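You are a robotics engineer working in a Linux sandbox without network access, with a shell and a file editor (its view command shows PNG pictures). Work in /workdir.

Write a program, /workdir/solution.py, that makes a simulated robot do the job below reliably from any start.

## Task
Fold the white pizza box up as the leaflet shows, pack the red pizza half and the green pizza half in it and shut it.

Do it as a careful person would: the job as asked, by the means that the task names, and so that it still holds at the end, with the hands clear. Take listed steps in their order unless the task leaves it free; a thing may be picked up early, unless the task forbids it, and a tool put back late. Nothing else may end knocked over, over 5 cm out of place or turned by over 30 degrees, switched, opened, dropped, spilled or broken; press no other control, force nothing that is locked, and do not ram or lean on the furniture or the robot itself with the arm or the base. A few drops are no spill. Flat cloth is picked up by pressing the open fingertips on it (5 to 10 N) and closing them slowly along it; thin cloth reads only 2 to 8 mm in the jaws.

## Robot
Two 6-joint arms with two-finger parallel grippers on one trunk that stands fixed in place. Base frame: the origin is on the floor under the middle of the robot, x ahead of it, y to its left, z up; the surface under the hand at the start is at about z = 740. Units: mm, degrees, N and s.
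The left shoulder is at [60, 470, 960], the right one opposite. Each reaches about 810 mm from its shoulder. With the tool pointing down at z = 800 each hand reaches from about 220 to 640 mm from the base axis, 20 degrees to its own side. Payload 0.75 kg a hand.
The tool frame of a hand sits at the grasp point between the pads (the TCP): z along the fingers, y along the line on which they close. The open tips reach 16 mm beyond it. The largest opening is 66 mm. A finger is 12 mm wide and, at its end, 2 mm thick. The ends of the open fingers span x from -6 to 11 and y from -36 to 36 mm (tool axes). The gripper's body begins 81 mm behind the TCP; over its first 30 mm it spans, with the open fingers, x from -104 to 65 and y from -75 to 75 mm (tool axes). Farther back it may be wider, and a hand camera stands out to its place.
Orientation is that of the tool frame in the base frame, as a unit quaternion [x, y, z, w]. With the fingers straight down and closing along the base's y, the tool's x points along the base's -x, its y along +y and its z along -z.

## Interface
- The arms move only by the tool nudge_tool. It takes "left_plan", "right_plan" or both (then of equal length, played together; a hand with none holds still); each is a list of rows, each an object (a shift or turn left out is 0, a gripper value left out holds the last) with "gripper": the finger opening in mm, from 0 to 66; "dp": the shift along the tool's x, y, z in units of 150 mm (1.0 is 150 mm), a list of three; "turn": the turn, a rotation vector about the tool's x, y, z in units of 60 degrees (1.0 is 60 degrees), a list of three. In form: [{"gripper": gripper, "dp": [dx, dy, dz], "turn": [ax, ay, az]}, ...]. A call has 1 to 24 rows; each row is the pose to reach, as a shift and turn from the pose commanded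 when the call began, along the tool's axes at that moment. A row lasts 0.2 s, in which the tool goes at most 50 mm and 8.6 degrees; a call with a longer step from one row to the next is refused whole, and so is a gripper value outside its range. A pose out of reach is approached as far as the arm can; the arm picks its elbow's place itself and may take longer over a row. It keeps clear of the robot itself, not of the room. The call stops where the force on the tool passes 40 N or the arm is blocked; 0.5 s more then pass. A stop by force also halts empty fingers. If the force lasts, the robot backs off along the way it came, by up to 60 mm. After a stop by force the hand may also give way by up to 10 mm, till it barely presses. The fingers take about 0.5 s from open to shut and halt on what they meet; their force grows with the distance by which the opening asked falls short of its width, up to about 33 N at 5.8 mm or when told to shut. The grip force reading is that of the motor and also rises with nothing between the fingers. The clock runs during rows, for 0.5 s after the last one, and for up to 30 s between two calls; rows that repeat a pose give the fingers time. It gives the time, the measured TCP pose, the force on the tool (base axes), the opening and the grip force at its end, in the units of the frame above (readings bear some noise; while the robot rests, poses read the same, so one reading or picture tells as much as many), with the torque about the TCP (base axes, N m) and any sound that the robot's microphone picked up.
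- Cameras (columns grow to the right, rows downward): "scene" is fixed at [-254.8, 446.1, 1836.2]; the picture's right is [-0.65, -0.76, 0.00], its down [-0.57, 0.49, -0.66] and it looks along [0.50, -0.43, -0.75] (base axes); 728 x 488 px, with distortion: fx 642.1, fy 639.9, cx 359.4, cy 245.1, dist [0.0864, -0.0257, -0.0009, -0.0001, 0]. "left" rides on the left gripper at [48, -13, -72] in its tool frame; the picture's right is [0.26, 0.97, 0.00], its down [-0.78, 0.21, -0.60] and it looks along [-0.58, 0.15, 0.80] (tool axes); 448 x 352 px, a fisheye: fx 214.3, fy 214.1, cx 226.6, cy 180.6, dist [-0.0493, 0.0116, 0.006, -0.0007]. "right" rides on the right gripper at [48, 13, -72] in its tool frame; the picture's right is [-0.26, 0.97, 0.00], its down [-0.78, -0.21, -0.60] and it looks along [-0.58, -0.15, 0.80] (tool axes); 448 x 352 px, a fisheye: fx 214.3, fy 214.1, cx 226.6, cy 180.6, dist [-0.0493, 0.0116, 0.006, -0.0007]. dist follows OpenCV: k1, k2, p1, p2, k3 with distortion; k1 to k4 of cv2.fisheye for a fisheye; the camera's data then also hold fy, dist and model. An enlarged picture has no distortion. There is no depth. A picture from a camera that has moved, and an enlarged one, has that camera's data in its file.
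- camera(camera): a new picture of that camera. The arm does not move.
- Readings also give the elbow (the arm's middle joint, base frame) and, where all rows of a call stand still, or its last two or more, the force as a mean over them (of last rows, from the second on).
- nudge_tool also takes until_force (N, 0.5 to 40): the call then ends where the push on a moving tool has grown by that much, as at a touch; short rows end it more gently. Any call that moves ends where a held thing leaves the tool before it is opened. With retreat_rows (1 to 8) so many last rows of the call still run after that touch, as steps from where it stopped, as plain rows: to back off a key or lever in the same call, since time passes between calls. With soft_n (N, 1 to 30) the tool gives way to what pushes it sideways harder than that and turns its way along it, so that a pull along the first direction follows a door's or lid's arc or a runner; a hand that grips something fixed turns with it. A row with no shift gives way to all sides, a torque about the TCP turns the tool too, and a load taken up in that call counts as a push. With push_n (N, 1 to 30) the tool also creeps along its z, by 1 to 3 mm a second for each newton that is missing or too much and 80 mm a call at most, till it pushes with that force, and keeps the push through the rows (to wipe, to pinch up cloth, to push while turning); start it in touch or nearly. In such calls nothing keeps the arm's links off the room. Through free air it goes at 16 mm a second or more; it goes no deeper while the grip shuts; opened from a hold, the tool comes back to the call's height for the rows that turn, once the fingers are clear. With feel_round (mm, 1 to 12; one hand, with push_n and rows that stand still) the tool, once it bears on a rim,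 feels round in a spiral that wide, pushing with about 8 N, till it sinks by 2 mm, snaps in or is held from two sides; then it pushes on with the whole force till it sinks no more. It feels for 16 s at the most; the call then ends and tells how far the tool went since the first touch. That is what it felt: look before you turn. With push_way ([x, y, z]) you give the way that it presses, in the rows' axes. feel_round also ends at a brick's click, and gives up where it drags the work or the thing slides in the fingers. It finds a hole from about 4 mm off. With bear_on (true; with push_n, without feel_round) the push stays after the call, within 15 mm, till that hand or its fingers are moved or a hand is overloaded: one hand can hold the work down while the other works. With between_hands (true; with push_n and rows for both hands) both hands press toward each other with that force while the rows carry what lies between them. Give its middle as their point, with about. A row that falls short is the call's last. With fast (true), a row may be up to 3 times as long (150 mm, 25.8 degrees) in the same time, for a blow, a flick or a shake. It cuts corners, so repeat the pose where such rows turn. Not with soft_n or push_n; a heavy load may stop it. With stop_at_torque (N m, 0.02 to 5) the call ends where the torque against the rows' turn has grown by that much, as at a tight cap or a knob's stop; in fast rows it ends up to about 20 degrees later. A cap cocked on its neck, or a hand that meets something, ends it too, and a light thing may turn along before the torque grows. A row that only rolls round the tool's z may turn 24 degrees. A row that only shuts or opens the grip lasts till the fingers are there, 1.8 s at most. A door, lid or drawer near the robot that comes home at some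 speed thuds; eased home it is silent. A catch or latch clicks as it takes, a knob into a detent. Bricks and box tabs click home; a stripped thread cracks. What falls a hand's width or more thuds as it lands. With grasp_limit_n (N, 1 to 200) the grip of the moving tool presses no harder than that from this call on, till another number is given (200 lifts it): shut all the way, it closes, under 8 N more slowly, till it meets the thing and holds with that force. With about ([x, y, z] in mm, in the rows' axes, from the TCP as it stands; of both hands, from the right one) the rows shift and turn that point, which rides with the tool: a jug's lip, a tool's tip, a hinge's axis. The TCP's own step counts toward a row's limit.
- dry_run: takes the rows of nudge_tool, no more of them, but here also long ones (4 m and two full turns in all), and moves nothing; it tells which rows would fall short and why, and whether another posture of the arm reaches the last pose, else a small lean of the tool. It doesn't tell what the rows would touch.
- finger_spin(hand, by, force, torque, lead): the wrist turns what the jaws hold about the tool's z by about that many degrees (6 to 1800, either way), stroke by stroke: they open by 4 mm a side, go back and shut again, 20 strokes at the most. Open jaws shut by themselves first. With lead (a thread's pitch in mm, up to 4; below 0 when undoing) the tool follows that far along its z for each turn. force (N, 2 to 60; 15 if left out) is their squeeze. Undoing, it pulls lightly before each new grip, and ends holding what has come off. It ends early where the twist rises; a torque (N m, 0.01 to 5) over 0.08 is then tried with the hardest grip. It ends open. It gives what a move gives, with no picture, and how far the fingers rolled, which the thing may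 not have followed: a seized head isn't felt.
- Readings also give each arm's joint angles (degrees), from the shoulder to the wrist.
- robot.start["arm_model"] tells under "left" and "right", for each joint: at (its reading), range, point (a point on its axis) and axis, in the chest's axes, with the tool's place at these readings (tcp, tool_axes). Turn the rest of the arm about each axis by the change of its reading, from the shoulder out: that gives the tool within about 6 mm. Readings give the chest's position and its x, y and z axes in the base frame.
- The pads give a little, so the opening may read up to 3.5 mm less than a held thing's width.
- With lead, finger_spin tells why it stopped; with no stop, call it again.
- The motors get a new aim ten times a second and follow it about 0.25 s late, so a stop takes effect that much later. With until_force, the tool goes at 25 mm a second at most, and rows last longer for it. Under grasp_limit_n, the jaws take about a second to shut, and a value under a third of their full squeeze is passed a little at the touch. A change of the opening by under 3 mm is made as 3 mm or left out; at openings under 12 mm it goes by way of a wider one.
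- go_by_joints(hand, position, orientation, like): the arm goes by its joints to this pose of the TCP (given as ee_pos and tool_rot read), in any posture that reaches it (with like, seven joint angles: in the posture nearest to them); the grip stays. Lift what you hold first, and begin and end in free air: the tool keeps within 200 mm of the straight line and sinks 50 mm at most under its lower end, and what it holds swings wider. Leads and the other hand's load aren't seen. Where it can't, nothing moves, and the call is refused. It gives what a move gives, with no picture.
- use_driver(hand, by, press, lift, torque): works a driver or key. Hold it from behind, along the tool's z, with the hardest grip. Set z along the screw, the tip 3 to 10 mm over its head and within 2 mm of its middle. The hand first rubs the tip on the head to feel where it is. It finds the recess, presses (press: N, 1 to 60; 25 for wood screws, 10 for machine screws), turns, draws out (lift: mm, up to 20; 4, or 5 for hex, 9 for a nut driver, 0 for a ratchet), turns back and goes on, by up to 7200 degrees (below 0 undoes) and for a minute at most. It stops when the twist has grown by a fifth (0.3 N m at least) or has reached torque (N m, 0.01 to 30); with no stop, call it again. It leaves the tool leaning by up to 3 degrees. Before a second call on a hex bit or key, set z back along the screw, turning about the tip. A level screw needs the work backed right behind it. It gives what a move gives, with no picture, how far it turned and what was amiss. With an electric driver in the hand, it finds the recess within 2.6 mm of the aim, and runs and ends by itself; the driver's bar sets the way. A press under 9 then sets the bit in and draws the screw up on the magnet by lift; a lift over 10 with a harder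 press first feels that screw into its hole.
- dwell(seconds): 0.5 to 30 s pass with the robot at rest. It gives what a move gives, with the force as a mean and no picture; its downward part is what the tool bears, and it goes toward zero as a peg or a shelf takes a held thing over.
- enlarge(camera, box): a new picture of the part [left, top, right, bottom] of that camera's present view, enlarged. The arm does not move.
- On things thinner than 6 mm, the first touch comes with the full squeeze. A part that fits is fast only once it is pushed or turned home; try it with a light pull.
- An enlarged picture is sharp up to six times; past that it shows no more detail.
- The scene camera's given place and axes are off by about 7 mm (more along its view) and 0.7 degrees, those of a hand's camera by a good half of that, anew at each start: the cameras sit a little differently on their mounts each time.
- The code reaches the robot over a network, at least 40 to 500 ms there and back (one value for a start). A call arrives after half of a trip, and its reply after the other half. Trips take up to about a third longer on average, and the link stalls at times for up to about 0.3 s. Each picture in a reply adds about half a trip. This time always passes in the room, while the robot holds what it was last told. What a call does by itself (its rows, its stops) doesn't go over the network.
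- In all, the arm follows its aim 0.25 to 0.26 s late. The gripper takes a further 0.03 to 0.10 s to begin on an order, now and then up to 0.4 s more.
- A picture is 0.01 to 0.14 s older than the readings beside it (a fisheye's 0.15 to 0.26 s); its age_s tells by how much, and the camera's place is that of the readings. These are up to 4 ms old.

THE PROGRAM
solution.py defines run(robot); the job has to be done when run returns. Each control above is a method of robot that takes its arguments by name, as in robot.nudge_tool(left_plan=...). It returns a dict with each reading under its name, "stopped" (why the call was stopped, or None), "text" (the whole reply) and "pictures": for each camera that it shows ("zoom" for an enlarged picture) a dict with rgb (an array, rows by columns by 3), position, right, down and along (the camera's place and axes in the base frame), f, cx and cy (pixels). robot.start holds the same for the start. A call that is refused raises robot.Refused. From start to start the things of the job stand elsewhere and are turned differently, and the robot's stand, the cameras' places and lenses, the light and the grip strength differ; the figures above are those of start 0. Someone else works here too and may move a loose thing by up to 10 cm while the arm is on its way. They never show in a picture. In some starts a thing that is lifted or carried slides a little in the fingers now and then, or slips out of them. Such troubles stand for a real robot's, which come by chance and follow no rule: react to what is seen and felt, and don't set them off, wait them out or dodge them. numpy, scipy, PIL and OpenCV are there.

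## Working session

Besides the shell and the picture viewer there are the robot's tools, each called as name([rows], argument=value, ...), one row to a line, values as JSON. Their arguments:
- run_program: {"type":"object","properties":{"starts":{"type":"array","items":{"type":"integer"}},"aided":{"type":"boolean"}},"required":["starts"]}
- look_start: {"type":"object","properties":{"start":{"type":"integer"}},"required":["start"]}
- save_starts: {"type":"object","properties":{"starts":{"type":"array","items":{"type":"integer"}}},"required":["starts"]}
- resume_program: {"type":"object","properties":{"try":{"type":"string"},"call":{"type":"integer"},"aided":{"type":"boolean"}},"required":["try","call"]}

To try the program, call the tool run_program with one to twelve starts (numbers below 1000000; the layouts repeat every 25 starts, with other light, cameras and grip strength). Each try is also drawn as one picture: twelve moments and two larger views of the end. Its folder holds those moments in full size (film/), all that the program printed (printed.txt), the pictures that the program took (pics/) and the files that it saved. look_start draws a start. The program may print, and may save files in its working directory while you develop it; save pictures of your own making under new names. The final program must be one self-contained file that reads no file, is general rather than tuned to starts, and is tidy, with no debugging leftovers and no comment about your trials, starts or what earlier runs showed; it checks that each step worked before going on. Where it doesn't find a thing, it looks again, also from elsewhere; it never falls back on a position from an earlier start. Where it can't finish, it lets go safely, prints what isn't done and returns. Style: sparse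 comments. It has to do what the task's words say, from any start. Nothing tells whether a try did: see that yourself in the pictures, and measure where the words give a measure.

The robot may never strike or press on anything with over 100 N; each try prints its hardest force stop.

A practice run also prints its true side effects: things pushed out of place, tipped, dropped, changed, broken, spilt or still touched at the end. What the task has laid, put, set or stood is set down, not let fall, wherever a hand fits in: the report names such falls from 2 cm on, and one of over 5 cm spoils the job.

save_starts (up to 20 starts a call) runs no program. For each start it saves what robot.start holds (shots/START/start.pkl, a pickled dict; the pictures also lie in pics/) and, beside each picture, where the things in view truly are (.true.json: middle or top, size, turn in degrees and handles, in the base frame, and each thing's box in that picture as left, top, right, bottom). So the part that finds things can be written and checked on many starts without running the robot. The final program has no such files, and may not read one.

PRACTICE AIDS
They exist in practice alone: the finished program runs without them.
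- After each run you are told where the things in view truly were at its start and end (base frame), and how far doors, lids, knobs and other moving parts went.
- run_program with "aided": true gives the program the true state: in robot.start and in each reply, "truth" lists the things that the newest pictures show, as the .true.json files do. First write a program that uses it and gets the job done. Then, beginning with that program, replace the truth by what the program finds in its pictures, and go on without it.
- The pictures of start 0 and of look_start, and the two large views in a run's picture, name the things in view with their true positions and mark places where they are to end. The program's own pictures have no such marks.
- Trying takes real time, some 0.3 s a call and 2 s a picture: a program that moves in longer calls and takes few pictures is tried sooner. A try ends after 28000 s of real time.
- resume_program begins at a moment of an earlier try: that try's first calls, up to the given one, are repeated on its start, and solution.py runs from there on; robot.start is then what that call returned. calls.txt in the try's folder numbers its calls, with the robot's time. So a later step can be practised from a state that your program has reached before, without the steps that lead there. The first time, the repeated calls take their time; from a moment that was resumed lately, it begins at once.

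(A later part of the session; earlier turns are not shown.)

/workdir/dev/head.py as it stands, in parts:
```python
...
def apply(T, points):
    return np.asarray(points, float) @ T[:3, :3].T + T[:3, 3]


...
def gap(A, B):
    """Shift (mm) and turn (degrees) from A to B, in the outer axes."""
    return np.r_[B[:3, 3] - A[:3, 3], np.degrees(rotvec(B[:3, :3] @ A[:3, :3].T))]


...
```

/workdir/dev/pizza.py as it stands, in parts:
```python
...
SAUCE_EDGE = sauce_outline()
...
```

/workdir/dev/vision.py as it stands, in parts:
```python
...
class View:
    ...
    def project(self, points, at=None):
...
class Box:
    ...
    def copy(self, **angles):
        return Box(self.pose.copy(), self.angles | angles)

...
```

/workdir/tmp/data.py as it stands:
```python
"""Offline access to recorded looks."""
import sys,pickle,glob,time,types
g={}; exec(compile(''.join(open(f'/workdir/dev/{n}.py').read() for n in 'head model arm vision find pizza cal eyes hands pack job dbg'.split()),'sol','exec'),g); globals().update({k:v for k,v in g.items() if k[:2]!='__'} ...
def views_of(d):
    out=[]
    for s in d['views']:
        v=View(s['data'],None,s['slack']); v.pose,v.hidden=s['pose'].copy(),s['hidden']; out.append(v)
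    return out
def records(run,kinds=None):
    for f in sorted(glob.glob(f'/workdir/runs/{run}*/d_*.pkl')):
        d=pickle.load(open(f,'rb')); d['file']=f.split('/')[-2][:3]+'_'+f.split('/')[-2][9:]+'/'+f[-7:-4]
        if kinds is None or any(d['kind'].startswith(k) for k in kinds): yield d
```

run_program(starts=[314,315,316,318,320,321], aided=true)

```text
start 314: the program ran to its end; ended at 1351 s after 686 calls; force stops 0; side effects: none; picture: runs/081_start314/film.png
truly, at the start (base frame, mm): white pizza box middle [354.0, 6.0, 741.0], turned 165.0 degrees; red pizza half middle [565.0, 114.0, 756.0], turned 90.0 degrees; white pizza box inside top [354.0, 4.0, 743.0], turned 165.0 degrees; green pizza half middle [565.0, 24.0, 756.0], turned -90.0 degrees; white pizza box back wall middle [330.0, -83.0, 741.0], turned to -0.0 degrees (shut 90.0, open 0.0); white pizza box left back ear middle [426.0, -108.0, 741.0], turned to 0.0 degrees (shut 90.0, open 0.0); white pizza box lid middle [307.0, -166.0, 741.0], turned to -0.0 degrees (shut 90.0, open 0.0); white pizza box right front ear middle [283.0, 123.0, 741.0], turned to -0.0 degrees (shut 90.0, open 0.0); white pizza box right back ear middle [235.0, -56.0, 741.0], turned to 0.0 degrees (shut 90.0, open 0.0); white pizza box wall top middle [385.0, 119.0, 741.0], turned to -0.0 degrees (shut 90.0, open 0.0); white pizza box left lid wing middle [392.0, -192.0, 741.0], turned to 0.0 degrees (shut 90.0, open 0.0); white pizza box inner wall middle [392.0, 144.0, 741.0], turned to 0.0 degrees (shut 90.0, open 0.0); white pizza box front wall middle [378.0, 94.0, 741.0], turned to -0.0 degrees (shut 90.0, open 0.0); white pizza box left side middle [450.0, -21.0, 741.0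], turned to -0.0 degrees (shut 90.0, open 0.0); white pizza box right lid wing middle [221.0, -146.0, 741.0], turned to 0.0 degrees (shut 90.0, open 0.0); white pizza box right side middle [258.0, 32.0, 741.0], turned to -0.0 degrees (shut 90.0, open 0.0)
truly, at the end (base frame, mm): white pizza box middle [327.0, 8.0, 741.0], turned -180.0 degrees; white pizza box inside top [327.0, 7.0, 743.0], turned -180.0 degrees; white pizza box wall top middle [327.0, 74.0, 787.0], turned to 89.1 degrees (shut 90.0, open 0.0); white pizza box front wall middle [327.0, 78.0, 764.0], turned to 89.4 degrees (shut 90.0, open 0.0); white pizza box inner wall middle [327.0, 71.0, 764.0], turned to 90.0 degrees (shut 90.0, open 0.0); white pizza box lid middle [327.0, 1.0, 783.0], turned to 95.5 degrees (shut 90.0, open 0.0); white pizza box lid flap middle [327.0, 66.0, 762.0], turned to 84.1 degrees (shut 90.0, open 0.0); white pizza box right lid wing middle [256.0, 3.0, 766.0], turned to 93.6 degrees (shut 90.0, open 0.0); white pizza box right side middle [250.0, 8.0, 764.0], turned to 89.7 degrees (shut 90.0, open 0.0); white pizza box back wall middle [327.0, -62.0, 764.0], turned to 87.4 degrees (shut 90.0, open 0.0); white pizza box left side middle [403.0, 9.0, 764.0], turned to 91.5 degrees (shut 90.0, open 0.0); parasol canopy middle [348.0, -385.0, 760.0], turned -90.0 degrees; toy serving board middle [564.0, 53.0, 744.0], turned -89.0 degrees; parasol pole middle [493.0, -410.0, 806.0], turned -90.0 degrees; peg strip middle [493.0, -410.0, 748.0], turned 90.0 degrees
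truly, parts that move: white pizza box back wall turns from 90 (shut) to 0 (open) degrees: -0 at the start, -0.6 to 90.6 on the way, 87.4 at the end; white pizza box left back ear turns from 90 (shut) to 0 (open) degrees: 0 at the start, -76.1 to 156.1 on the way, 89.5 at the end; white pizza box lid turns from 90 (shut) to 0 (open) degrees: -0 at the start, -0.1 to 95.5 on the way, 95.5 at the end; white pizza box right front ear turns from 90 (shut) to 0 (open) degrees: -0 at the start, -68.9 to 158 on the way, 89.6 at the end; white pizza box right back ear turns from 90 (shut) to 0 (open) degrees: 0 at the start, -68.9 to 154.7 on the way, 89.5 at the end; white pizza box wall top turns from 90 (shut) to 0 (open) degrees: -0 at the start, -0 to 98.4 on the way, 89.1 at the end; white pizza box left lid wing turns from 90 (shut) to 0 (open) degrees: 0 at the start, 0 to 162.9 on the way, 96.3 at the end; white pizza box inner wall turns from 90 (shut) to 0 (open) degrees: 0 at the start, 0 to 109.8 on the way, 90 at the end
first [ 2. -1.  1.] gauge [ 4. -2. -1.] box 357 4 -15 near 370 edge 172 board 508 (511)
5 place  ; 8 sideL =94 fearL=-42 bearL=-42 ; 10 place  ; 13 sideR =94 fearR=-38 bearR=-39 ; 16 bearR sideR=87 =92 ; 19 fearR =93 ; 21 place  ; 24 bearL =93 ; 27 fearL =91 ; 31 front =90 top=90 inner=90 c2  !top:81>90 inner:98>90; 33 top =90 c2 ; 35 place  ; 38 wingL =88 [ 5. -2. -2.] ; 41 wingL =96 ;    stop 433 turn_up:1233<fold_panel:1242<fold_wing:1555 row 6 (right hand): the held thing left the tool; the c
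44 wingR =85 ; 47 wingR =94 ; 50 flap =56 ; 53 back =41 lid=7 ; 55 place  ; 58 red  [ 3. -3. -1.] ; 60 aside  [35. -3. -1.] ; 63 green  [35. -3. -1.] [ 203.   11. -117.] ; 66 green  [35. -3. -1.] [-35.  -2. 180.] ; 69 lid back=88 =96 flap=84 wingL=90 ; The box is folded, packed and shut.

start 315: the program ran to its end; ended at 2581 s after 1434 calls; force stops 0; side effects: none; picture: runs/081_start315/film.png
truly, at the start (base frame, mm): white pizza box middle [343.0, 12.0, 741.0], turned 167.0 degrees; red pizza half middle [564.0, 89.0, 756.0], turned 81.0 degrees; white pizza box inside top [343.0, 11.0, 743.0], turned 167.0 degrees; green pizza half middle [550.0, 0.0, 756.0], turned -99.0 degrees; white pizza box left lid wing middle [390.0, -184.0, 741.0], turned to 0.0 degrees (shut 90.0, open 0.0); white pizza box lid middle [304.0, -162.0, 741.0], turned to -0.0 degrees (shut 90.0, open 0.0); white pizza box wall top middle [369.0, 127.0, 741.0], turned to -0.0 degrees (shut 90.0, open 0.0); white pizza box inner wall middle [375.0, 152.0, 741.0], turned to 0.0 degrees (shut 90.0, open 0.0); white pizza box front wall middle [364.0, 102.0, 741.0], turned to -0.0 degrees (shut 90.0, open 0.0); white pizza box left back ear middle [420.0, -98.0, 741.0], turned to 0.0 degrees (shut 90.0, open 0.0); white pizza box right front ear middle [267.0, 126.0, 741.0], turned to -0.0 degrees (shut 90.0, open 0.0); white pizza box back wall middle [323.0, -77.0, 741.0], turned to -0.0 degrees (shut 90.0, open 0.0); white pizza box lid flap middle [286.0, -242.0, 741.0], turned to 0.0 degrees (shut 90.0, open 0.0); white pizza box right side middle [247.0, 34.0, 741.0], turned to -0.0 degrees (shut 90.0, open 0.0); white pizza box left front ear middle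 [461.0, 83.0, 741.0], turned to -0.0 degrees (shut 90.0, open 0.0); white pizza box right lid wing middle [217.0, -145.0, 741.0], turned to 0.0 degrees (shut 90.0, open 0.0)
truly, at the end (base frame, mm): white pizza box middle [332.0, 8.0, 741.0], turned -180.0 degrees; red pizza half middle [366.0, 7.0, 751.0], turned 0.0 degrees; white pizza box inside top [332.0, 6.0, 743.0], turned -180.0 degrees; green pizza half middle [549.0, -1.0, 756.0], turned -98.0 degrees; white pizza box lid flap middle [333.0, -187.0, 875.0], turned to 56.1 degrees (shut 90.0, open 0.0); white pizza box right lid wing middle [261.0, -135.0, 827.0], turned to 90.6 degrees (shut 90.0, open 0.0); white pizza box left lid wing middle [403.0, -134.0, 827.0], turned to 96.7 degrees (shut 90.0, open 0.0); white pizza box lid middle [333.0, -144.0, 813.0], turned to 6.0 degrees (shut 90.0, open 0.0); white pizza box wall top middle [331.0, 74.0, 787.0], turned to 88.9 degrees (shut 90.0, open 0.0); white pizza box front wall middle [331.0, 77.0, 764.0], turned to 89.4 degrees (shut 90.0, open 0.0); white pizza box inner wall middle [331.0, 70.0, 764.0], turned to 90.2 degrees (shut 90.0, open 0.0); white pizza box back wall middle [332.0, -80.0, 755.0], turned to 37.4 degrees (shut 90.0, open 0.0); white pizza box right back ear middle [282.0, -58.0, 763.0], turned to 91.6 degrees (shut 90.0, open 0.0); white pizza box left back ear middle [383.0, -58.0, 763.0], turned to 89.4 degrees (shut 90.0, open 0.0); white pizza box left side middle [408.0, 8.0, 764.0], turned to 91.3 degrees (shut 90.0, open 0.0); white pizza box right side middle [256.0, 7.0, 764.0], turned to 91.5 degrees (shut 90.0, open 0.0)
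truly, parts that move: white pizza box left lid wing turns from 90 (shut) to 0 (open) degrees: 0 at the start, 0 to 165.8 on the way, 96.7 at the end; white pizza box lid turns from 90 (shut) to 0 (open) degrees: -0 at the start, -0.1 to 22.1 on the way, 6 at the end; white pizza box wall top turns from 90 (shut) to 0 (open) degrees: -0 at the start, -0 to 98.4 on the way, 88.9 at the end; white pizza box inner wall turns from 90 (shut) to 0 (open) degrees: 0 at the start, -1.4 to 109 on the way, 90.2 at the end; white pizza box front wall turns from 90 (shut) to 0 (open) degrees: -0 at the start, -0 to 89.9 on the way, 89.4 at the end; white pizza box left back ear turns from 90 (shut) to 0 (open) degrees: 0 at the start, -74.6 to 153.3 on the way, 89.4 at the end; white pizza box right front ear turns from 90 (shut) to 0 (open) degrees: -0 at the start, -66.4 to 155.8 on the way, 89.6 at the end; white pizza box back wall turns from 90 (shut) to 0 (open) degrees: -0 at the start, -0.5 to 86.9 on the way, 37.4 at the end
reen: the green half is not where it was
149 green  [36. -2. -2.] [ 110. -463. -141.]  ![-4.3  1.5  0.8] green[-112. -455.    6.   11.    3.  -43.]; green: the green half is not where it was
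151 green  [35. -1. -1.] [ 111. -463.   96.]  ![-4.2  1.2  0.6] green[-110. -455.    2.   20.    8. -164.]; green: the green half is not where it was
153 green  [35. -1. -2.] [ 108. -464.   95.]  !green[-111. -457.    2.   21.    9. -164.]; green: the green half is not where it was
155 green  [36. -1. -2.] [ 106. -462. -141.]  ![-4.   1.7  0.8] green[-115. -455.    4.   11.    2.  -42.]; green: the green half is not where it was
157 green  [35. -1. -2.] [ 110. -464.   94.]  ![-4.1  1.3  0.7] green[-111. -457.    2.   20.    8. -166.]; green: the green half is not where it was
159 green  [35. -1. -2.] [ 116. -462. -148.]  ![-4.3  1.4  0.7] green[-105. -455.    7.   15.    1.  -50.]; green: the green half is not where it was
161 green  [37. -4. -8.] [ 118. -459.   85.]  ![-4.3  1.6  0.6] red[-1. -1.  1. -0.  0. -7.] green[-103. -452.    6.   26.   12. -173.]; green: the green half is not where it was
163 green  [38. -3. -7.] [ 116. -462. -146.]  ![-4.4  1.1  0.6] red[-1. -1.  1. -0.  0. -6.] green[-105. -455.    7.   12.    1.  -47.]; green: the green half is not where it was
165 green  [37. -3. -6.] [ 111. -464.   95.]  ![-4.5  1.3  0.8] red[-1. -1.  1. -0.  0. -5.] green[-111. -457.    2.   21.    8. -164.]; green: the green half is not where it was
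167 green  [37. -3. -6.] [ 119. -462. -147.]  ![-4.6  0.9  0.8] red[-1. -1.  1. -0.  0. -6.] green[-103. -455.    8.   17.   -1.  -49.]; green: the green half is not where it was
169 green  [35. -1. -2.] [ 117. -461. -147.]  ![-4.4  1.7  0.7] green[-105. -453.    8.   18.   -2.  -49.]; green: the green half is not where it was
171 green  [34. -1. -2.] [ 107. -466.   94.]  !green[-112. -459.    1.   20.    7. -166.]; green: the green half is not where it was
173 green  [36. -1. -2.] [ 117. -460. -148.]  ![-4.1  0.9  0.7] green[-104. -453.    7.   17.   -1.  -50.]; green: the green half is not where it was
175 green  [36. -2. -2.] [  53. -502.   95.]  ![-4.2  0.9  0.7] green[-168. -495.  -16.  -18.   34. -160.]; green: the green half is not where it was
177 green  [35. -1. -2.] [ 113. -461. -145.]  !green[-107. -455.    8.   15.   -0.  -47.]; 178 green  [35. -1. -2.] [ 113. -461. -145.]  !green[-107. -455.    8.   15.   -0.  -47.]; Giving up: the step "green" keeps failing.
Not done: packing the green half, shutting the box.

start 316: the program ran to its end; ended at 2118 s after 1237 calls; force stops 0; side effects: none; picture: runs/081_start316/film.png
truly, at the start (base frame, mm): white pizza box middle [335.0, 128.0, 741.0], turned -171.0 degrees; red pizza half middle [557.0, 82.0, 756.0], turned 89.0 degrees; white pizza box inside top [335.0, 126.0, 743.0], turned -171.0 degrees; green pizza half middle [555.0, -8.0, 756.0], turned -91.0 degrees; white pizza box right lid wing middle [275.0, -65.0, 741.0], turned to 0.0 degrees (shut 90.0, open 0.0); white pizza box right back ear middle [251.0, 22.0, 741.0], turned to 0.0 degrees (shut 90.0, open 0.0); white pizza box lid middle [362.0, -49.0, 741.0], turned to -0.0 degrees (shut 90.0, open 0.0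); white pizza box lid flap middle [375.0, -130.0, 741.0], turned to 0.0 degrees (shut 90.0, open 0.0); white pizza box back wall middle [349.0, 37.0, 741.0], turned to -0.0 degrees (shut 90.0, open 0.0); white pizza box right side middle [237.0, 113.0, 741.0], turned to -0.0 degrees (shut 90.0, open 0.0); white pizza box left lid wing middle [450.0, -38.0, 741.0], turned to 0.0 degrees (shut 90.0, open 0.0); white pizza box left back ear middle [447.0, 52.0, 741.0], turned to 0.0 degrees (shut 90.0, open 0.0); white pizza box front wall middle [321.0, 218.0, 741.0], turned to -0.0 degrees (shut 90.0, open 0.0); white pizza box wall top middle [317.0, 244.0, 741.0], turned to -0.0 degrees (shut 90.0, open 0.0); white pizza box inner wall middle [314.0, 269.0, 741.0], turned to 0.0 degrees (shut 90.0, open 0.0); white pizza box left front ear middle [419.0, 236.0, 741.0], turned to -0.0 degrees (shut 90.0, open 0.0)
truly, at the end (base frame, mm): white pizza box middle [329.0, 8.0, 741.0], turned 179.0 degrees; white pizza box inside top [329.0, 7.0, 743.0], turned 179.0 degrees; white pizza box wall top middle [330.0, 74.0, 787.0], turned to 88.6 degrees (shut 90.0, open 0.0); white pizza box right front ear middle [282.0, 75.0, 764.0], turned to 89.6 degrees (shut 90.0, open 0.0); white pizza box front wall middle [330.0, 78.0, 764.0], turned to 89.4 degrees (shut 90.0, open 0.0); white pizza box inner wall middle [330.0, 71.0, 764.0], turned to 90.5 degrees (shut 90.0, open 0.0); white pizza box lid middle [328.0, 1.0, 783.0], turned to 95.5 degrees (shut 90.0, open 0.0); white pizza box lid flap middle [329.0, 66.0, 762.0], turned to 84.0 degrees (shut 90.0, open 0.0); white pizza box right lid wing middle [257.0, 4.0, 766.0], turned to 92.0 degrees (shut 90.0, open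 0.0); white pizza box right side middle [252.0, 10.0, 764.0], turned to 89.7 degrees (shut 90.0, open 0.0); white pizza box back wall middle [327.0, -62.0, 764.0], turned to 87.4 degrees (shut 90.0, open 0.0); white pizza box left side middle [405.0, 7.0, 764.0], turned to 91.4 degrees (shut 90.0, open 0.0); parasol canopy middle [348.0, -385.0, 760.0], turned -90.0 degrees; toy serving board middle [558.0, 38.0, 744.0], turned -91.0 degrees; parasol pole middle [493.0, -410.0, 806.0], turned -90.0 degrees; peg strip middle [493.0, -410.0, 748.0], turned 90.0 degrees
truly, parts that move: white pizza box right lid wing turns from 90 (shut) to 0 (open) degrees: 0 at the start, 0 to 156.6 on the way, 92 at the end; white pizza box right back ear turns from 90 (shut) to 0 (open) degrees: 0 at the start, -66.9 to 157.7 on the way, 89.5 at the end; white pizza box lid turns from 90 (shut) to 0 (open) degrees: -0 at the start, -0.1 to 95.5 on the way, 95.5 at the end; white pizza box lid flap turns from 90 (shut) to 0 (open) degrees: 0 at the start, 0 to 105.7 on the way, 84 at the end; white pizza box back wall turns from 90 (shut) to 0 (open) degrees: -0 at the start, -0.6 to 90.6 on the way, 87.4 at the end; white pizza box right side turns from 90 (shut) to 0 (open) degrees: -0 at the start, -0 to 157.1 on the way, 89.7 at the end; white pizza box left lid wing turns from 90 (shut) to 0 (open) degrees: 0 at the start, 0 to 152 on the way, 89 at the end; white pizza box left back ear turns from 90 (shut) to 0 (open) degrees: 0 at the start, -75 to 154.1 on the way, 89.5 at the end
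-75. -427.   19.   36.   -2.  -91.]; green: the green half is not where it was
103 green  [34. -1. -1.] [  92. -473.   92.]  !green[-103. -454.   -2.    0.    0.  160.]; green: the green half is not where it was
105 green  [34. -1. -1.] [  95. -487. -101.]  !green[-100. -468.   -3.    0.   -0.  -34.]; green: the green half is not where it was
107 green  [34. -0. -1.] [  95. -487. -101.]  !green[ -99. -468.   -3.    0.   -0.  -34.]; green: the green half is not where it was
109 green  [34. -1. -0.] [ 111. -442.   52.]  !green[ -83. -423.   17.   -4.  -18.  119.]; green: the green half is not where it was
111 green  [34. -1. -0.] [  93. -488. -101.]  !green[-101. -469.   -3.    0.   -0.  -34.]; green: the green half is not where it was
113 green  [34. -1. -1.] [  93. -488. -101.]  !green[-102. -470.   -2.    0.   -0.  -33.]; green: the green half is not where it was
115 green  [33. -1. -1.] [195. -17. -65.] ; 118 green  [34. -1. -0.] [  89. -474.   90.]  !green[ 127. -473.    3.    0.   -0.   90.]; green: the green half is not where it was
120 green  [34. -1. -0.] [  92. -485. -107.]  !green[ 130. -485.    3.   -0.   -0. -107.]; green: the green half is not where it was
122 green  [34. -1. -0.] [  95. -484. -105.]  !green[ 133. -483.    2.   -0.   -0. -104.]; green: the green half is not where it was
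124 green  [34. -1. -0.] [  92. -474.   88.]  !green[ 131. -473.    3.    0.   -0.   88.]; green: the green half is not where it was
126 green  [34. -1. -0.] [ 114. -443. -152.]  !green[ 152. -443.   23.   30.   21. -152.]; green: the green half is not where it was
128 green  s0.58 [34. -1. -0.] [  91. -473.   89.]  !green[ 129. -473.    3.    0.   -0.   90.]; green: the green half is not where it was
130 green  [34. -1. -0.] [  91. -485. -108.]  !green[ 129. -484.    3.   -0.   -0. -107.]; green: the green half is not where it was
132 green  [34. -1.  0.] [  92. -485. -106.]  !green[ 130. -484.    2.   -0.   -0. -106.]; green: the green half is not where it was
134 green  [34. -1. -0.] [  93. -484. -104.]  !green[ 131. -484.    2.   -0.   -0. -103.]; green: the green half is not where it was
136 green  [34. -1. -1.] [  92. -485. -106.]  !green[ 130. -484.    2.   -0.   -0. -106.]; green: the green half is not where it was
138 green  [34. -1. -0.] [ 118. -443. -155.]  !green[ 157. -442.   25.   40.   22. -155.]; green: the green half is not where it was
140 green  [34. -1. -0.] [-38.  -0.  -0.] ; 143 lid back=87 =96 flap=84 ; The box is folded, packed and shut.

start 318: the program ran to its end; ended at 1184 s after 656 calls; force stops 0; side effects: none; picture: runs/081_start318/film.png
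truly, at the start (base frame, mm): white pizza box middle [388.0, -102.0, 741.0], turned 180.0 degrees; red pizza half middle [586.0, 114.0, 756.0], turned 88.0 degrees; white pizza box inside top [388.0, -104.0, 743.0], turned 180.0 degrees; green pizza half middle [582.0, 24.0, 756.0], turned -92.0 degrees; white pizza box back wall middle [387.0, -194.0, 741.0], turned to -0.0 degrees (shut 90.0, open 0.0); white pizza box lid middle [387.0, -280.0, 741.0], turned to -0.0 degrees (shut 90.0, open 0.0); white pizza box right back ear middle [288.0, -193.0, 741.0], turned to 0.0 degrees (shut 90.0, open 0.0); white pizza box right lid wing middle [298.0, -282.0, 741.0], turned to 0.0 degrees (shut 90.0, open 0.0); white pizza box left lid wing middle [476.0, -284.0, 741.0], turned to 0.0 degrees (shut 90.0, open 0.0); white pizza box left back ear middle [486.0, -194.0, 741.0], turned to 0.0 degrees (shut 90.0, open 0.0); white pizza box right side middle [289.0, -101.0, 741.0], turned to -0.0 degrees (shut 90.0, open 0.0); white pizza box lid flap middle [386.0, -362.0, 741.0], turned to 0.0 degrees (shut 90.0, open 0.0); white pizza box inner wall middle [389.0, 41.0, 741.0], turned to 0.0 degrees (shut 90.0, open 0.0); white pizza box left side middle [487.0, -103.0, 741.0], turned to -0.0 degrees (shut 90.0, open 0.0); white pizza box wall top middle [389.0, 16.0, 741.0], turned to -0.0 degrees (shut 90.0, open 0.0); white pizza box right front ear middle [290.0, -7.0, 741.0], turned to -0.0 degrees (shut 90.0, open 0.0)
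truly, at the end (base frame, mm): white pizza box middle [332.0, 13.0, 741.0], turned -179.0 degrees; white pizza box inside top [333.0, 11.0, 743.0], turned -179.0 degrees; white pizza box wall top middle [331.0, 79.0, 787.0], turned to 88.5 degrees (shut 90.0, open 0.0); white pizza box lid flap middle [331.0, 71.0, 767.0], turned to 86.2 degrees (shut 90.0, open 0.0); white pizza box lid middle [333.0, 6.0, 786.0], turned to 93.4 degrees (shut 90.0, open 0.0); white pizza box front wall middle [331.0, 83.0, 764.0], turned to 89.3 degrees (shut 90.0, open 0.0); white pizza box inner wall middle [331.0, 75.0, 764.0], turned to 90.6 degrees (shut 90.0, open 0.0); white pizza box right lid wing middle [260.0, 7.0, 769.0], turned to 88.2 degrees (shut 90.0, open 0.0); white pizza box right side middle [256.0, 11.0, 764.0], turned to 89.5 degrees (shut 90.0, open 0.0); white pizza box back wall middle [334.0, -57.0, 764.0], turned to 87.2 degrees (shut 90.0, open 0.0); white pizza box left side middle [408.0, 15.0, 764.0], turned to 91.5 degrees (shut 90.0, open 0.0); toy serving board middle [582.0, 48.0, 744.0], turned -92.0 degrees; parasol canopy middle [398.0, -535.0, 760.0], turned -90.0 degrees
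truly, parts that move: white pizza box back wall turns from 90 (shut) to 0 (open) degrees: -0 at the start, -0.6 to 90.6 on the way, 87.2 at the end; white pizza box lid turns from 90 (shut) to 0 (open) degrees: -0 at the start, -0.1 to 93.5 on the way, 93.4 at the end; white pizza box right back ear turns from 90 (shut) to 0 (open) degrees: 0 at the start, -68.6 to 156.1 on the way, 89.3 at the end; white pizza box right lid wing turns from 90 (shut) to 0 (open) degrees: 0 at the start, 0 to 151.5 on the way, 88.2 at the end; white pizza box left lid wing turns from 90 (shut) to 0 (open) degrees: 0 at the start, 0 to 156.1 on the way, 91.1 at the end; white pizza box left back ear turns from 90 (shut) to 0 (open) degrees: 0 at the start, -74.9 to 152.9 on the way, 89.4 at the end; white pizza box right side turns from 90 (shut) to 0 (open) degrees: -0 at the start, -0 to 157.6 on the way, 89.5 at the end; white pizza box lid flap turns from 90 (shut) to 0 (open) degrees: 0 at the start, 0 to 111.8 on the way, 86.2 at the end
first [ 6. -6. -1.] gauge [-2. -2. -1.] box 385 -105 -1 near 367 edge 196 board 520 (522)
5 place  [  4. -16.   1.] ; 7 place  ; 10 sideL =94 fearL=-42 bearL=-41 ; 13 sideR =94 fearR=-38 bearR=-39 ; 15 place  ; 18 bearR =93 ; 21 fearR sideR=81 =91 ; 24 bearL sideL=85 =91 ; 27 fearL =91 ; 31 front =90 top=90 inner=90 c2  ![-3.   0.   0.4] top:81>90 inner:98>90; 33 top =90 c2  ![-3.2 -0.3  0.4]; 35 place   ![-4.1  0.3  0. ]; 38 wingL =91 [ 5. -3. -3.] ; 41 wingR =89 ; 44 flap =55 [-4.  1.  1.]  ![-4.3 -0.3  0.7]; 47 back =43 s0.56  ![-5.1 -0.7  0.9]; 49 place   ![-4.5  1.2  0.6]; 52 red  [ 2. -2. -0.]  ![-3.1  0.7  0.6]; 54 aside  [34. -2. -1.]  ![-3.1  0.3  0.5];    stop 556 pack:1398 row 7 (left hand): the held thing left the tool; the co
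green: stopped in row 7 (left hand): the held thing left the tool; the commanded pose is now the measured one
56 green  [34. -1. -0.] [ 251.  -26. -106.]  ![-3.2  0.   0.5]; 59 green  [33. -1. -0.] [ 218.  -26. -132.] ; 62 green  [35. -2. -1.] [-34.  -3. 180.] ; 65 lid back=87 =97 flap=84  !lid:93>97; The box is folded, packed and shut.

start 320: the program ran to its end; ended at 1220 s after 699 calls; force stops 0; side effects: none; picture: runs/081_start320/film.png
truly, at the start (base frame, mm): white pizza box middle [368.0, 153.0, 741.0], turned 151.0 degrees; red pizza half middle [546.0, 42.0, 756.0], turned 89.0 degrees; white pizza box inside top [367.0, 152.0, 743.0], turned 151.0 degrees; green pizza half middle [543.0, -48.0, 756.0], turned -91.0 degrees; white pizza box inner wall middle [437.0, 279.0, 741.0], turned to -0.0 degrees (shut 90.0, open 0.0); white pizza box wall top middle [424.0, 257.0, 741.0], turned to -0.0 degrees (shut 90.0, open 0.0); white pizza box right front ear middle [326.0, 284.0, 741.0], turned to -0.0 degrees (shut 90.0, open 0.0); white pizza box front wall middle [412.0, 234.0, 741.0], turned to -0.0 degrees (shut 90.0, open 0.0); white pizza box right side middle [281.0, 201.0, 741.0], turned to 0.0 degrees (shut 90.0, open 0.0); white pizza box left front ear middle [500.0, 188.0, 741.0], turned to -0.0 degrees (shut 90.0, open 0.0); parasol pole middle [493.0, -460.0, 806.0], turned -90.0 degrees; white pizza box left side middle [455.0, 106.0, 741.0], turned to -0.0 degrees (shut 90.0, open 0.0); parasol canopy middle [348.0, -435.0, 760.0], turned -90.0 degrees; white pizza box right back ear middle [237.0, 121.0, 741.0], turned to 0.0 degrees (shut 90.0, open 0.0); white pizza box back wall middle [324.0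, 73.0, 741.0], turned to -0.0 degrees (shut 90.0, open 0.0); peg strip middle [493.0, -460.0, 748.0], turned 90.0 degrees
truly, at the end (base frame, mm): white pizza box middle [329.0, 18.0, 741.0], turned 180.0 degrees; white pizza box inside top [329.0, 16.0, 743.0], turned 180.0 degrees; white pizza box wall top middle [330.0, 84.0, 787.0], turned to 89.8 degrees (shut 90.0, open 0.0); white pizza box right front ear middle [282.0, 84.0, 764.0], turned to 89.6 degrees (shut 90.0, open 0.0); white pizza box lid middle [329.0, 11.0, 783.0], turned to 95.5 degrees (shut 90.0, open 0.0); white pizza box front wall middle [330.0, 87.0, 764.0], turned to 89.4 degrees (shut 90.0, open 0.0); white pizza box inner wall middle [330.0, 80.0, 764.0], turned to 89.3 degrees (shut 90.0, open 0.0); white pizza box lid flap middle [330.0, 75.0, 762.0], turned to 84.0 degrees (shut 90.0, open 0.0); white pizza box right lid wing middle [257.0, 13.0, 766.0], turned to 90.6 degrees (shut 90.0, open 0.0); white pizza box right side middle [253.0, 18.0, 764.0], turned to 89.7 degrees (shut 90.0, open 0.0); white pizza box back wall middle [329.0, -52.0, 764.0], turned to 87.4 degrees (shut 90.0, open 0.0); white pizza box left side middle [405.0, 17.0, 764.0], turned to 91.6 degrees (shut 90.0, open 0.0); parasol canopy middle [348.0, -435.0, 760.0], turned -90.0 degrees; toy serving board middle [546.0, -3.0, 744.0], turned -91.0 degrees; parasol pole middle [493.0, -460.0, 806.0], turned -90.0 degrees; peg strip middle [493.0, -460.0, 748.0], turned 90.0 degrees
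truly, parts that move: white pizza box inner wall turns from 90 (shut) to 0 (open) degrees: -0 at the start, -0 to 109.2 on the way, 89.3 at the end; white pizza box wall top turns from 90 (shut) to 0 (open) degrees: -0 at the start, -0 to 98.2 on the way, 89.8 at the end; white pizza box right front ear turns from 90 (shut) to 0 (open) degrees: -0 at the start, -67.3 to 157 on the way, 89.6 at the end; white pizza box front wall turns from 90 (shut) to 0 (open) degrees: -0 at the start, -0 to 90.2 on the way, 89.4 at the end; white pizza box right side turns from 90 (shut) to 0 (open) degrees: 0 at the start, 0 to 157.2 on the way, 89.7 at the end; white pizza box left front ear turns from 90 (shut) to 0 (open) degrees: -0 at the start, -72.7 to 155.1 on the way, 89.6 at the end; white pizza box left side turns from 90 (shut) to 0 (open) degrees: -0 at the start, -0 to 158.9 on the way, 91.6 at the end; white pizza box right back ear turns from 90 (shut) to 0 (open) degrees: 0 at the start, -67.3 to 155.8 on the way, 89.5 at the end
first [  1. -10.  -1.] gauge [-0. -1.  1.] box 367 152 -28 near 370 edge 168 board 484 (486)
5 place  [12. 16. -6.] ; 7 place  ; 10 sideL =79 ; 12 place  ; 15 sideR =93 fearR=-36 bearR=-34 ; 18 bearR =93 ; 21 fearR =91 ; 23 place  ; 26 sideL =93 fearL=-40 bearL=-39 ; 29 bearL sideL=87 =91 ; 32 fearL =90 ; 36 front =90 top=90 inner=90 c2  !top:81>90 inner:98>90; 38 top =90 c2 ; 40 place  ; 43 wingL =96 ; 45 place  ;    stop 475 turn_up:1233<fold_panel:1242<fold_wing:1555 row 6 (right hand): the held thing left the tool; the c
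48 wingR =87 ; 51 wingR =91 ; 54 flap =53 ; 57 back =42 ; 59 place  ; 62 red  [ 4. -1. -1.] ; 64 aside  [36. -1. -1.] ; 67 green  [36. -1. -1.] [-37.  -1.   0.] ; 70 lid back=89 =96 flap=84 wingL=90 [ 3.  5. -0.] ; The box is folded, packed and shut.

start 321: the program ran to its end; ended at 1218 s after 725 calls; force stops 0; side effects: none; picture: runs/081_start321/film.png
truly, at the start (base frame, mm): white pizza box middle [352.0, -20.0, 741.0], turned -176.0 degrees; red pizza half middle [608.0, 154.0, 756.0], turned 93.0 degrees; white pizza box inside top [353.0, -21.0, 743.0], turned -176.0 degrees; green pizza half middle [611.0, 65.0, 756.0], turned -87.0 degrees; white pizza box back wall middle [358.0, -111.0, 741.0], turned to -0.0 degrees (shut 90.0, open 0.0); white pizza box right back ear middle [260.0, -117.0, 741.0], turned to 0.0 degrees (shut 90.0, open 0.0); white pizza box lid middle [364.0, -198.0, 741.0], turned to -0.0 degrees (shut 90.0, open 0.0); white pizza box right lid wing middle [275.0, -206.0, 741.0], turned to 0.0 degrees (shut 90.0, open 0.0); white pizza box right side middle [253.0, -26.0, 741.0], turned to -0.0 degrees (shut 90.0, open 0.0); white pizza box left back ear middle [457.0, -104.0, 741.0], turned to 0.0 degrees (shut 90.0, open 0.0); white pizza box inner wall middle [343.0, 123.0, 741.0], turned to 0.0 degrees (shut 90.0, open 0.0); white pizza box left lid wing middle [453.0, -195.0, 741.0], turned to 0.0 degrees (shut 90.0, open 0.0); white pizza box wall top middle [345.0, 98.0, 741.0], turned to -0.0 degrees (shut 90.0, open 0.0); white pizza box lid flap middle [369.0, -279.0, 741.0], turned to 0.0 degrees (shut 90.0, open 0.0); white pizza box left side middle [451.0, -13.0, 741.0], turned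 to -0.0 degrees (shut 90.0, open 0.0); white pizza box front wall middle [347.0, 72.0, 741.0], turned to -0.0 degrees (shut 90.0, open 0.0)
truly, at the end (base frame, mm): white pizza box middle [338.0, 8.0, 741.0], turned 179.0 degrees; white pizza box inside top [338.0, 7.0, 743.0], turned 179.0 degrees; white pizza box wall top middle [338.0, 74.0, 787.0], turned to 87.1 degrees (shut 90.0, open 0.0); white pizza box front wall middle [338.0, 78.0, 764.0], turned to 89.4 degrees (shut 90.0, open 0.0); white pizza box inner wall middle [338.0, 71.0, 765.0], turned to 92.0 degrees (shut 90.0, open 0.0); white pizza box lid middle [337.0, 1.0, 783.0], turned to 95.5 degrees (shut 90.0, open 0.0); white pizza box lid flap middle [338.0, 66.0, 762.0], turned to 84.0 degrees (shut 90.0, open 0.0); white pizza box right lid wing middle [266.0, 4.0, 766.0], turned to 92.2 degrees (shut 90.0, open 0.0); white pizza box right side middle [262.0, 9.0, 764.0], turned to 91.5 degrees (shut 90.0, open 0.0); white pizza box back wall middle [337.0, -62.0, 764.0], turned to 87.4 degrees (shut 90.0, open 0.0); white pizza box left side middle [413.0, 8.0, 764.0], turned to 91.5 degrees (shut 90.0, open 0.0); parasol canopy middle [398.0, -435.0, 760.0], turned -90.0 degrees; toy serving board middle [608.0, 104.0, 744.0], turned -87.0 degrees; parasol pole middle [543.0, -460.0, 806.0], turned -90.0 degrees; peg strip middle [543.0, -460.0, 748.0], turned 90.0 degrees
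truly, parts that move: white pizza box back wall turns from 90 (shut) to 0 (open) degrees: -0 at the start, -0.6 to 90.6 on the way, 87.4 at the end; white pizza box right back ear turns from 90 (shut) to 0 (open) degrees: 0 at the start, -65.9 to 156.4 on the way, 89.5 at the end; white pizza box lid turns from 90 (shut) to 0 (open) degrees: -0 at the start, -0.1 to 95.5 on the way, 95.5 at the end; white pizza box right lid wing turns from 90 (shut) to 0 (open) degrees: 0 at the start, 0 to 156.2 on the way, 92.2 at the end; white pizza box right side turns from 90 (shut) to 0 (open) degrees: -0 at the start, -0 to 156.8 on the way, 91.5 at the end; white pizza box left back ear turns from 90 (shut) to 0 (open) degrees: 0 at the start, -73.1 to 151.9 on the way, 89.5 at the end; white pizza box inner wall turns from 90 (shut) to 0 (open) degrees: 0 at the start, 0 to 109.8 on the way, 92 at the end; white pizza box left lid wing turns from 90 (shut) to 0 (open) degrees: 0 at the start, 0 to 154.2 on the way, 90.2 at the end
first [ 7. 13.  1.] gauge [-5.  3. -0.] box 346 -17 4 near 371 edge 196 board 540 (545)
5 place  ; 8 sideL =93 fearL=-40 bearL=-40 ; 11 sideR =93 fearR=-35 bearR=-37 ; 14 bearR =93 ; 17 fearR =93 ; 20 bearL sideL=84 =90 ; 23 fearL =90 ;    stop 274 fold_front:1530 row 4 (left hand): the held thing left the tool; the co
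27 front =90 top=90 inner=90 c2  ![-3.1  0.3  0.9] top:80>90 inner:98>90; 29 top =90 c2  ![-3.   0.4  0.8]; 31 place   ![-3.3  0.2  1.1]; 34 wingL =91 ; 37 wingR =87 ; 39 place  ; 42 wingR =92 ; 45 flap =55 [-4.  2.  2.]  ![-3.1  0.4  0.7]; 48 back =42 ; 50 place  ; 53 red  [ 3.  2. -0.] ; 55 aside  s0.59 [34.  2. -1.] ;    stop 587 pack:1398 row 12 (left hand): the held thing left the tool; the c
green: stopped in row 12 (left hand): the held thing left the tool; the commanded pose is now the measured one
57 green  [34.  2. -1.] [ 187.   51. -135.] ; green: the green half is not where it was
59 green  [34.  1. -1.] [ 149.   88. -136.] ; 62 green  [-3. -5. -0.] [34.  3. -0.] [ 117.   90. -132.] ; 65 green  [-9. -4.  6.] [35.  7. -1.] [-30.   4.  -6.] ; 67 place   ![-3.2  0.9  0.7]; 70 lid back=88 =96 flap=84 ; The box is folded, packed and shut.
```

```bash
cd /workdir && cat > tmp/t_half.py <<'E'
import sys; sys.path.insert(0,'/workdir/tmp')
from data import *
ims=[]
for run in sys.argv[1:]:
  for d in records(run,['red','green','aside','back','place']):
    if not d['after']['halves']: continue
    e=gap(d['halves']['green'],d['after']['halves']['green'])
    if abs(e[:2]).max()>50:
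        print(d['file'],d['kind'],len(d['views']))
        row=[]
        for v in views_of(d)[-4:]:
            im=v.data['rgb'][...,::-1].copy()
            for T,c in ((d['halves']['green'],(255,0,0)),(d['after']['halves']['green'],(0,0,255))):
                for u in v.project(apply(T,SAUCE_EDGE[0][::3])): cv2.circle(im,tuple(int(x) for x in u),0,c)
            row.append(im)
        ims.append(np.hstack(row)); break
cv2.imwrite('/workdir/tmp/m.png',np.vstack(ims))
E
python3 tmp/t_half.py 081_start315 081_start316
```

```text
081_315/052 back 4
081_316/060 red 4
```

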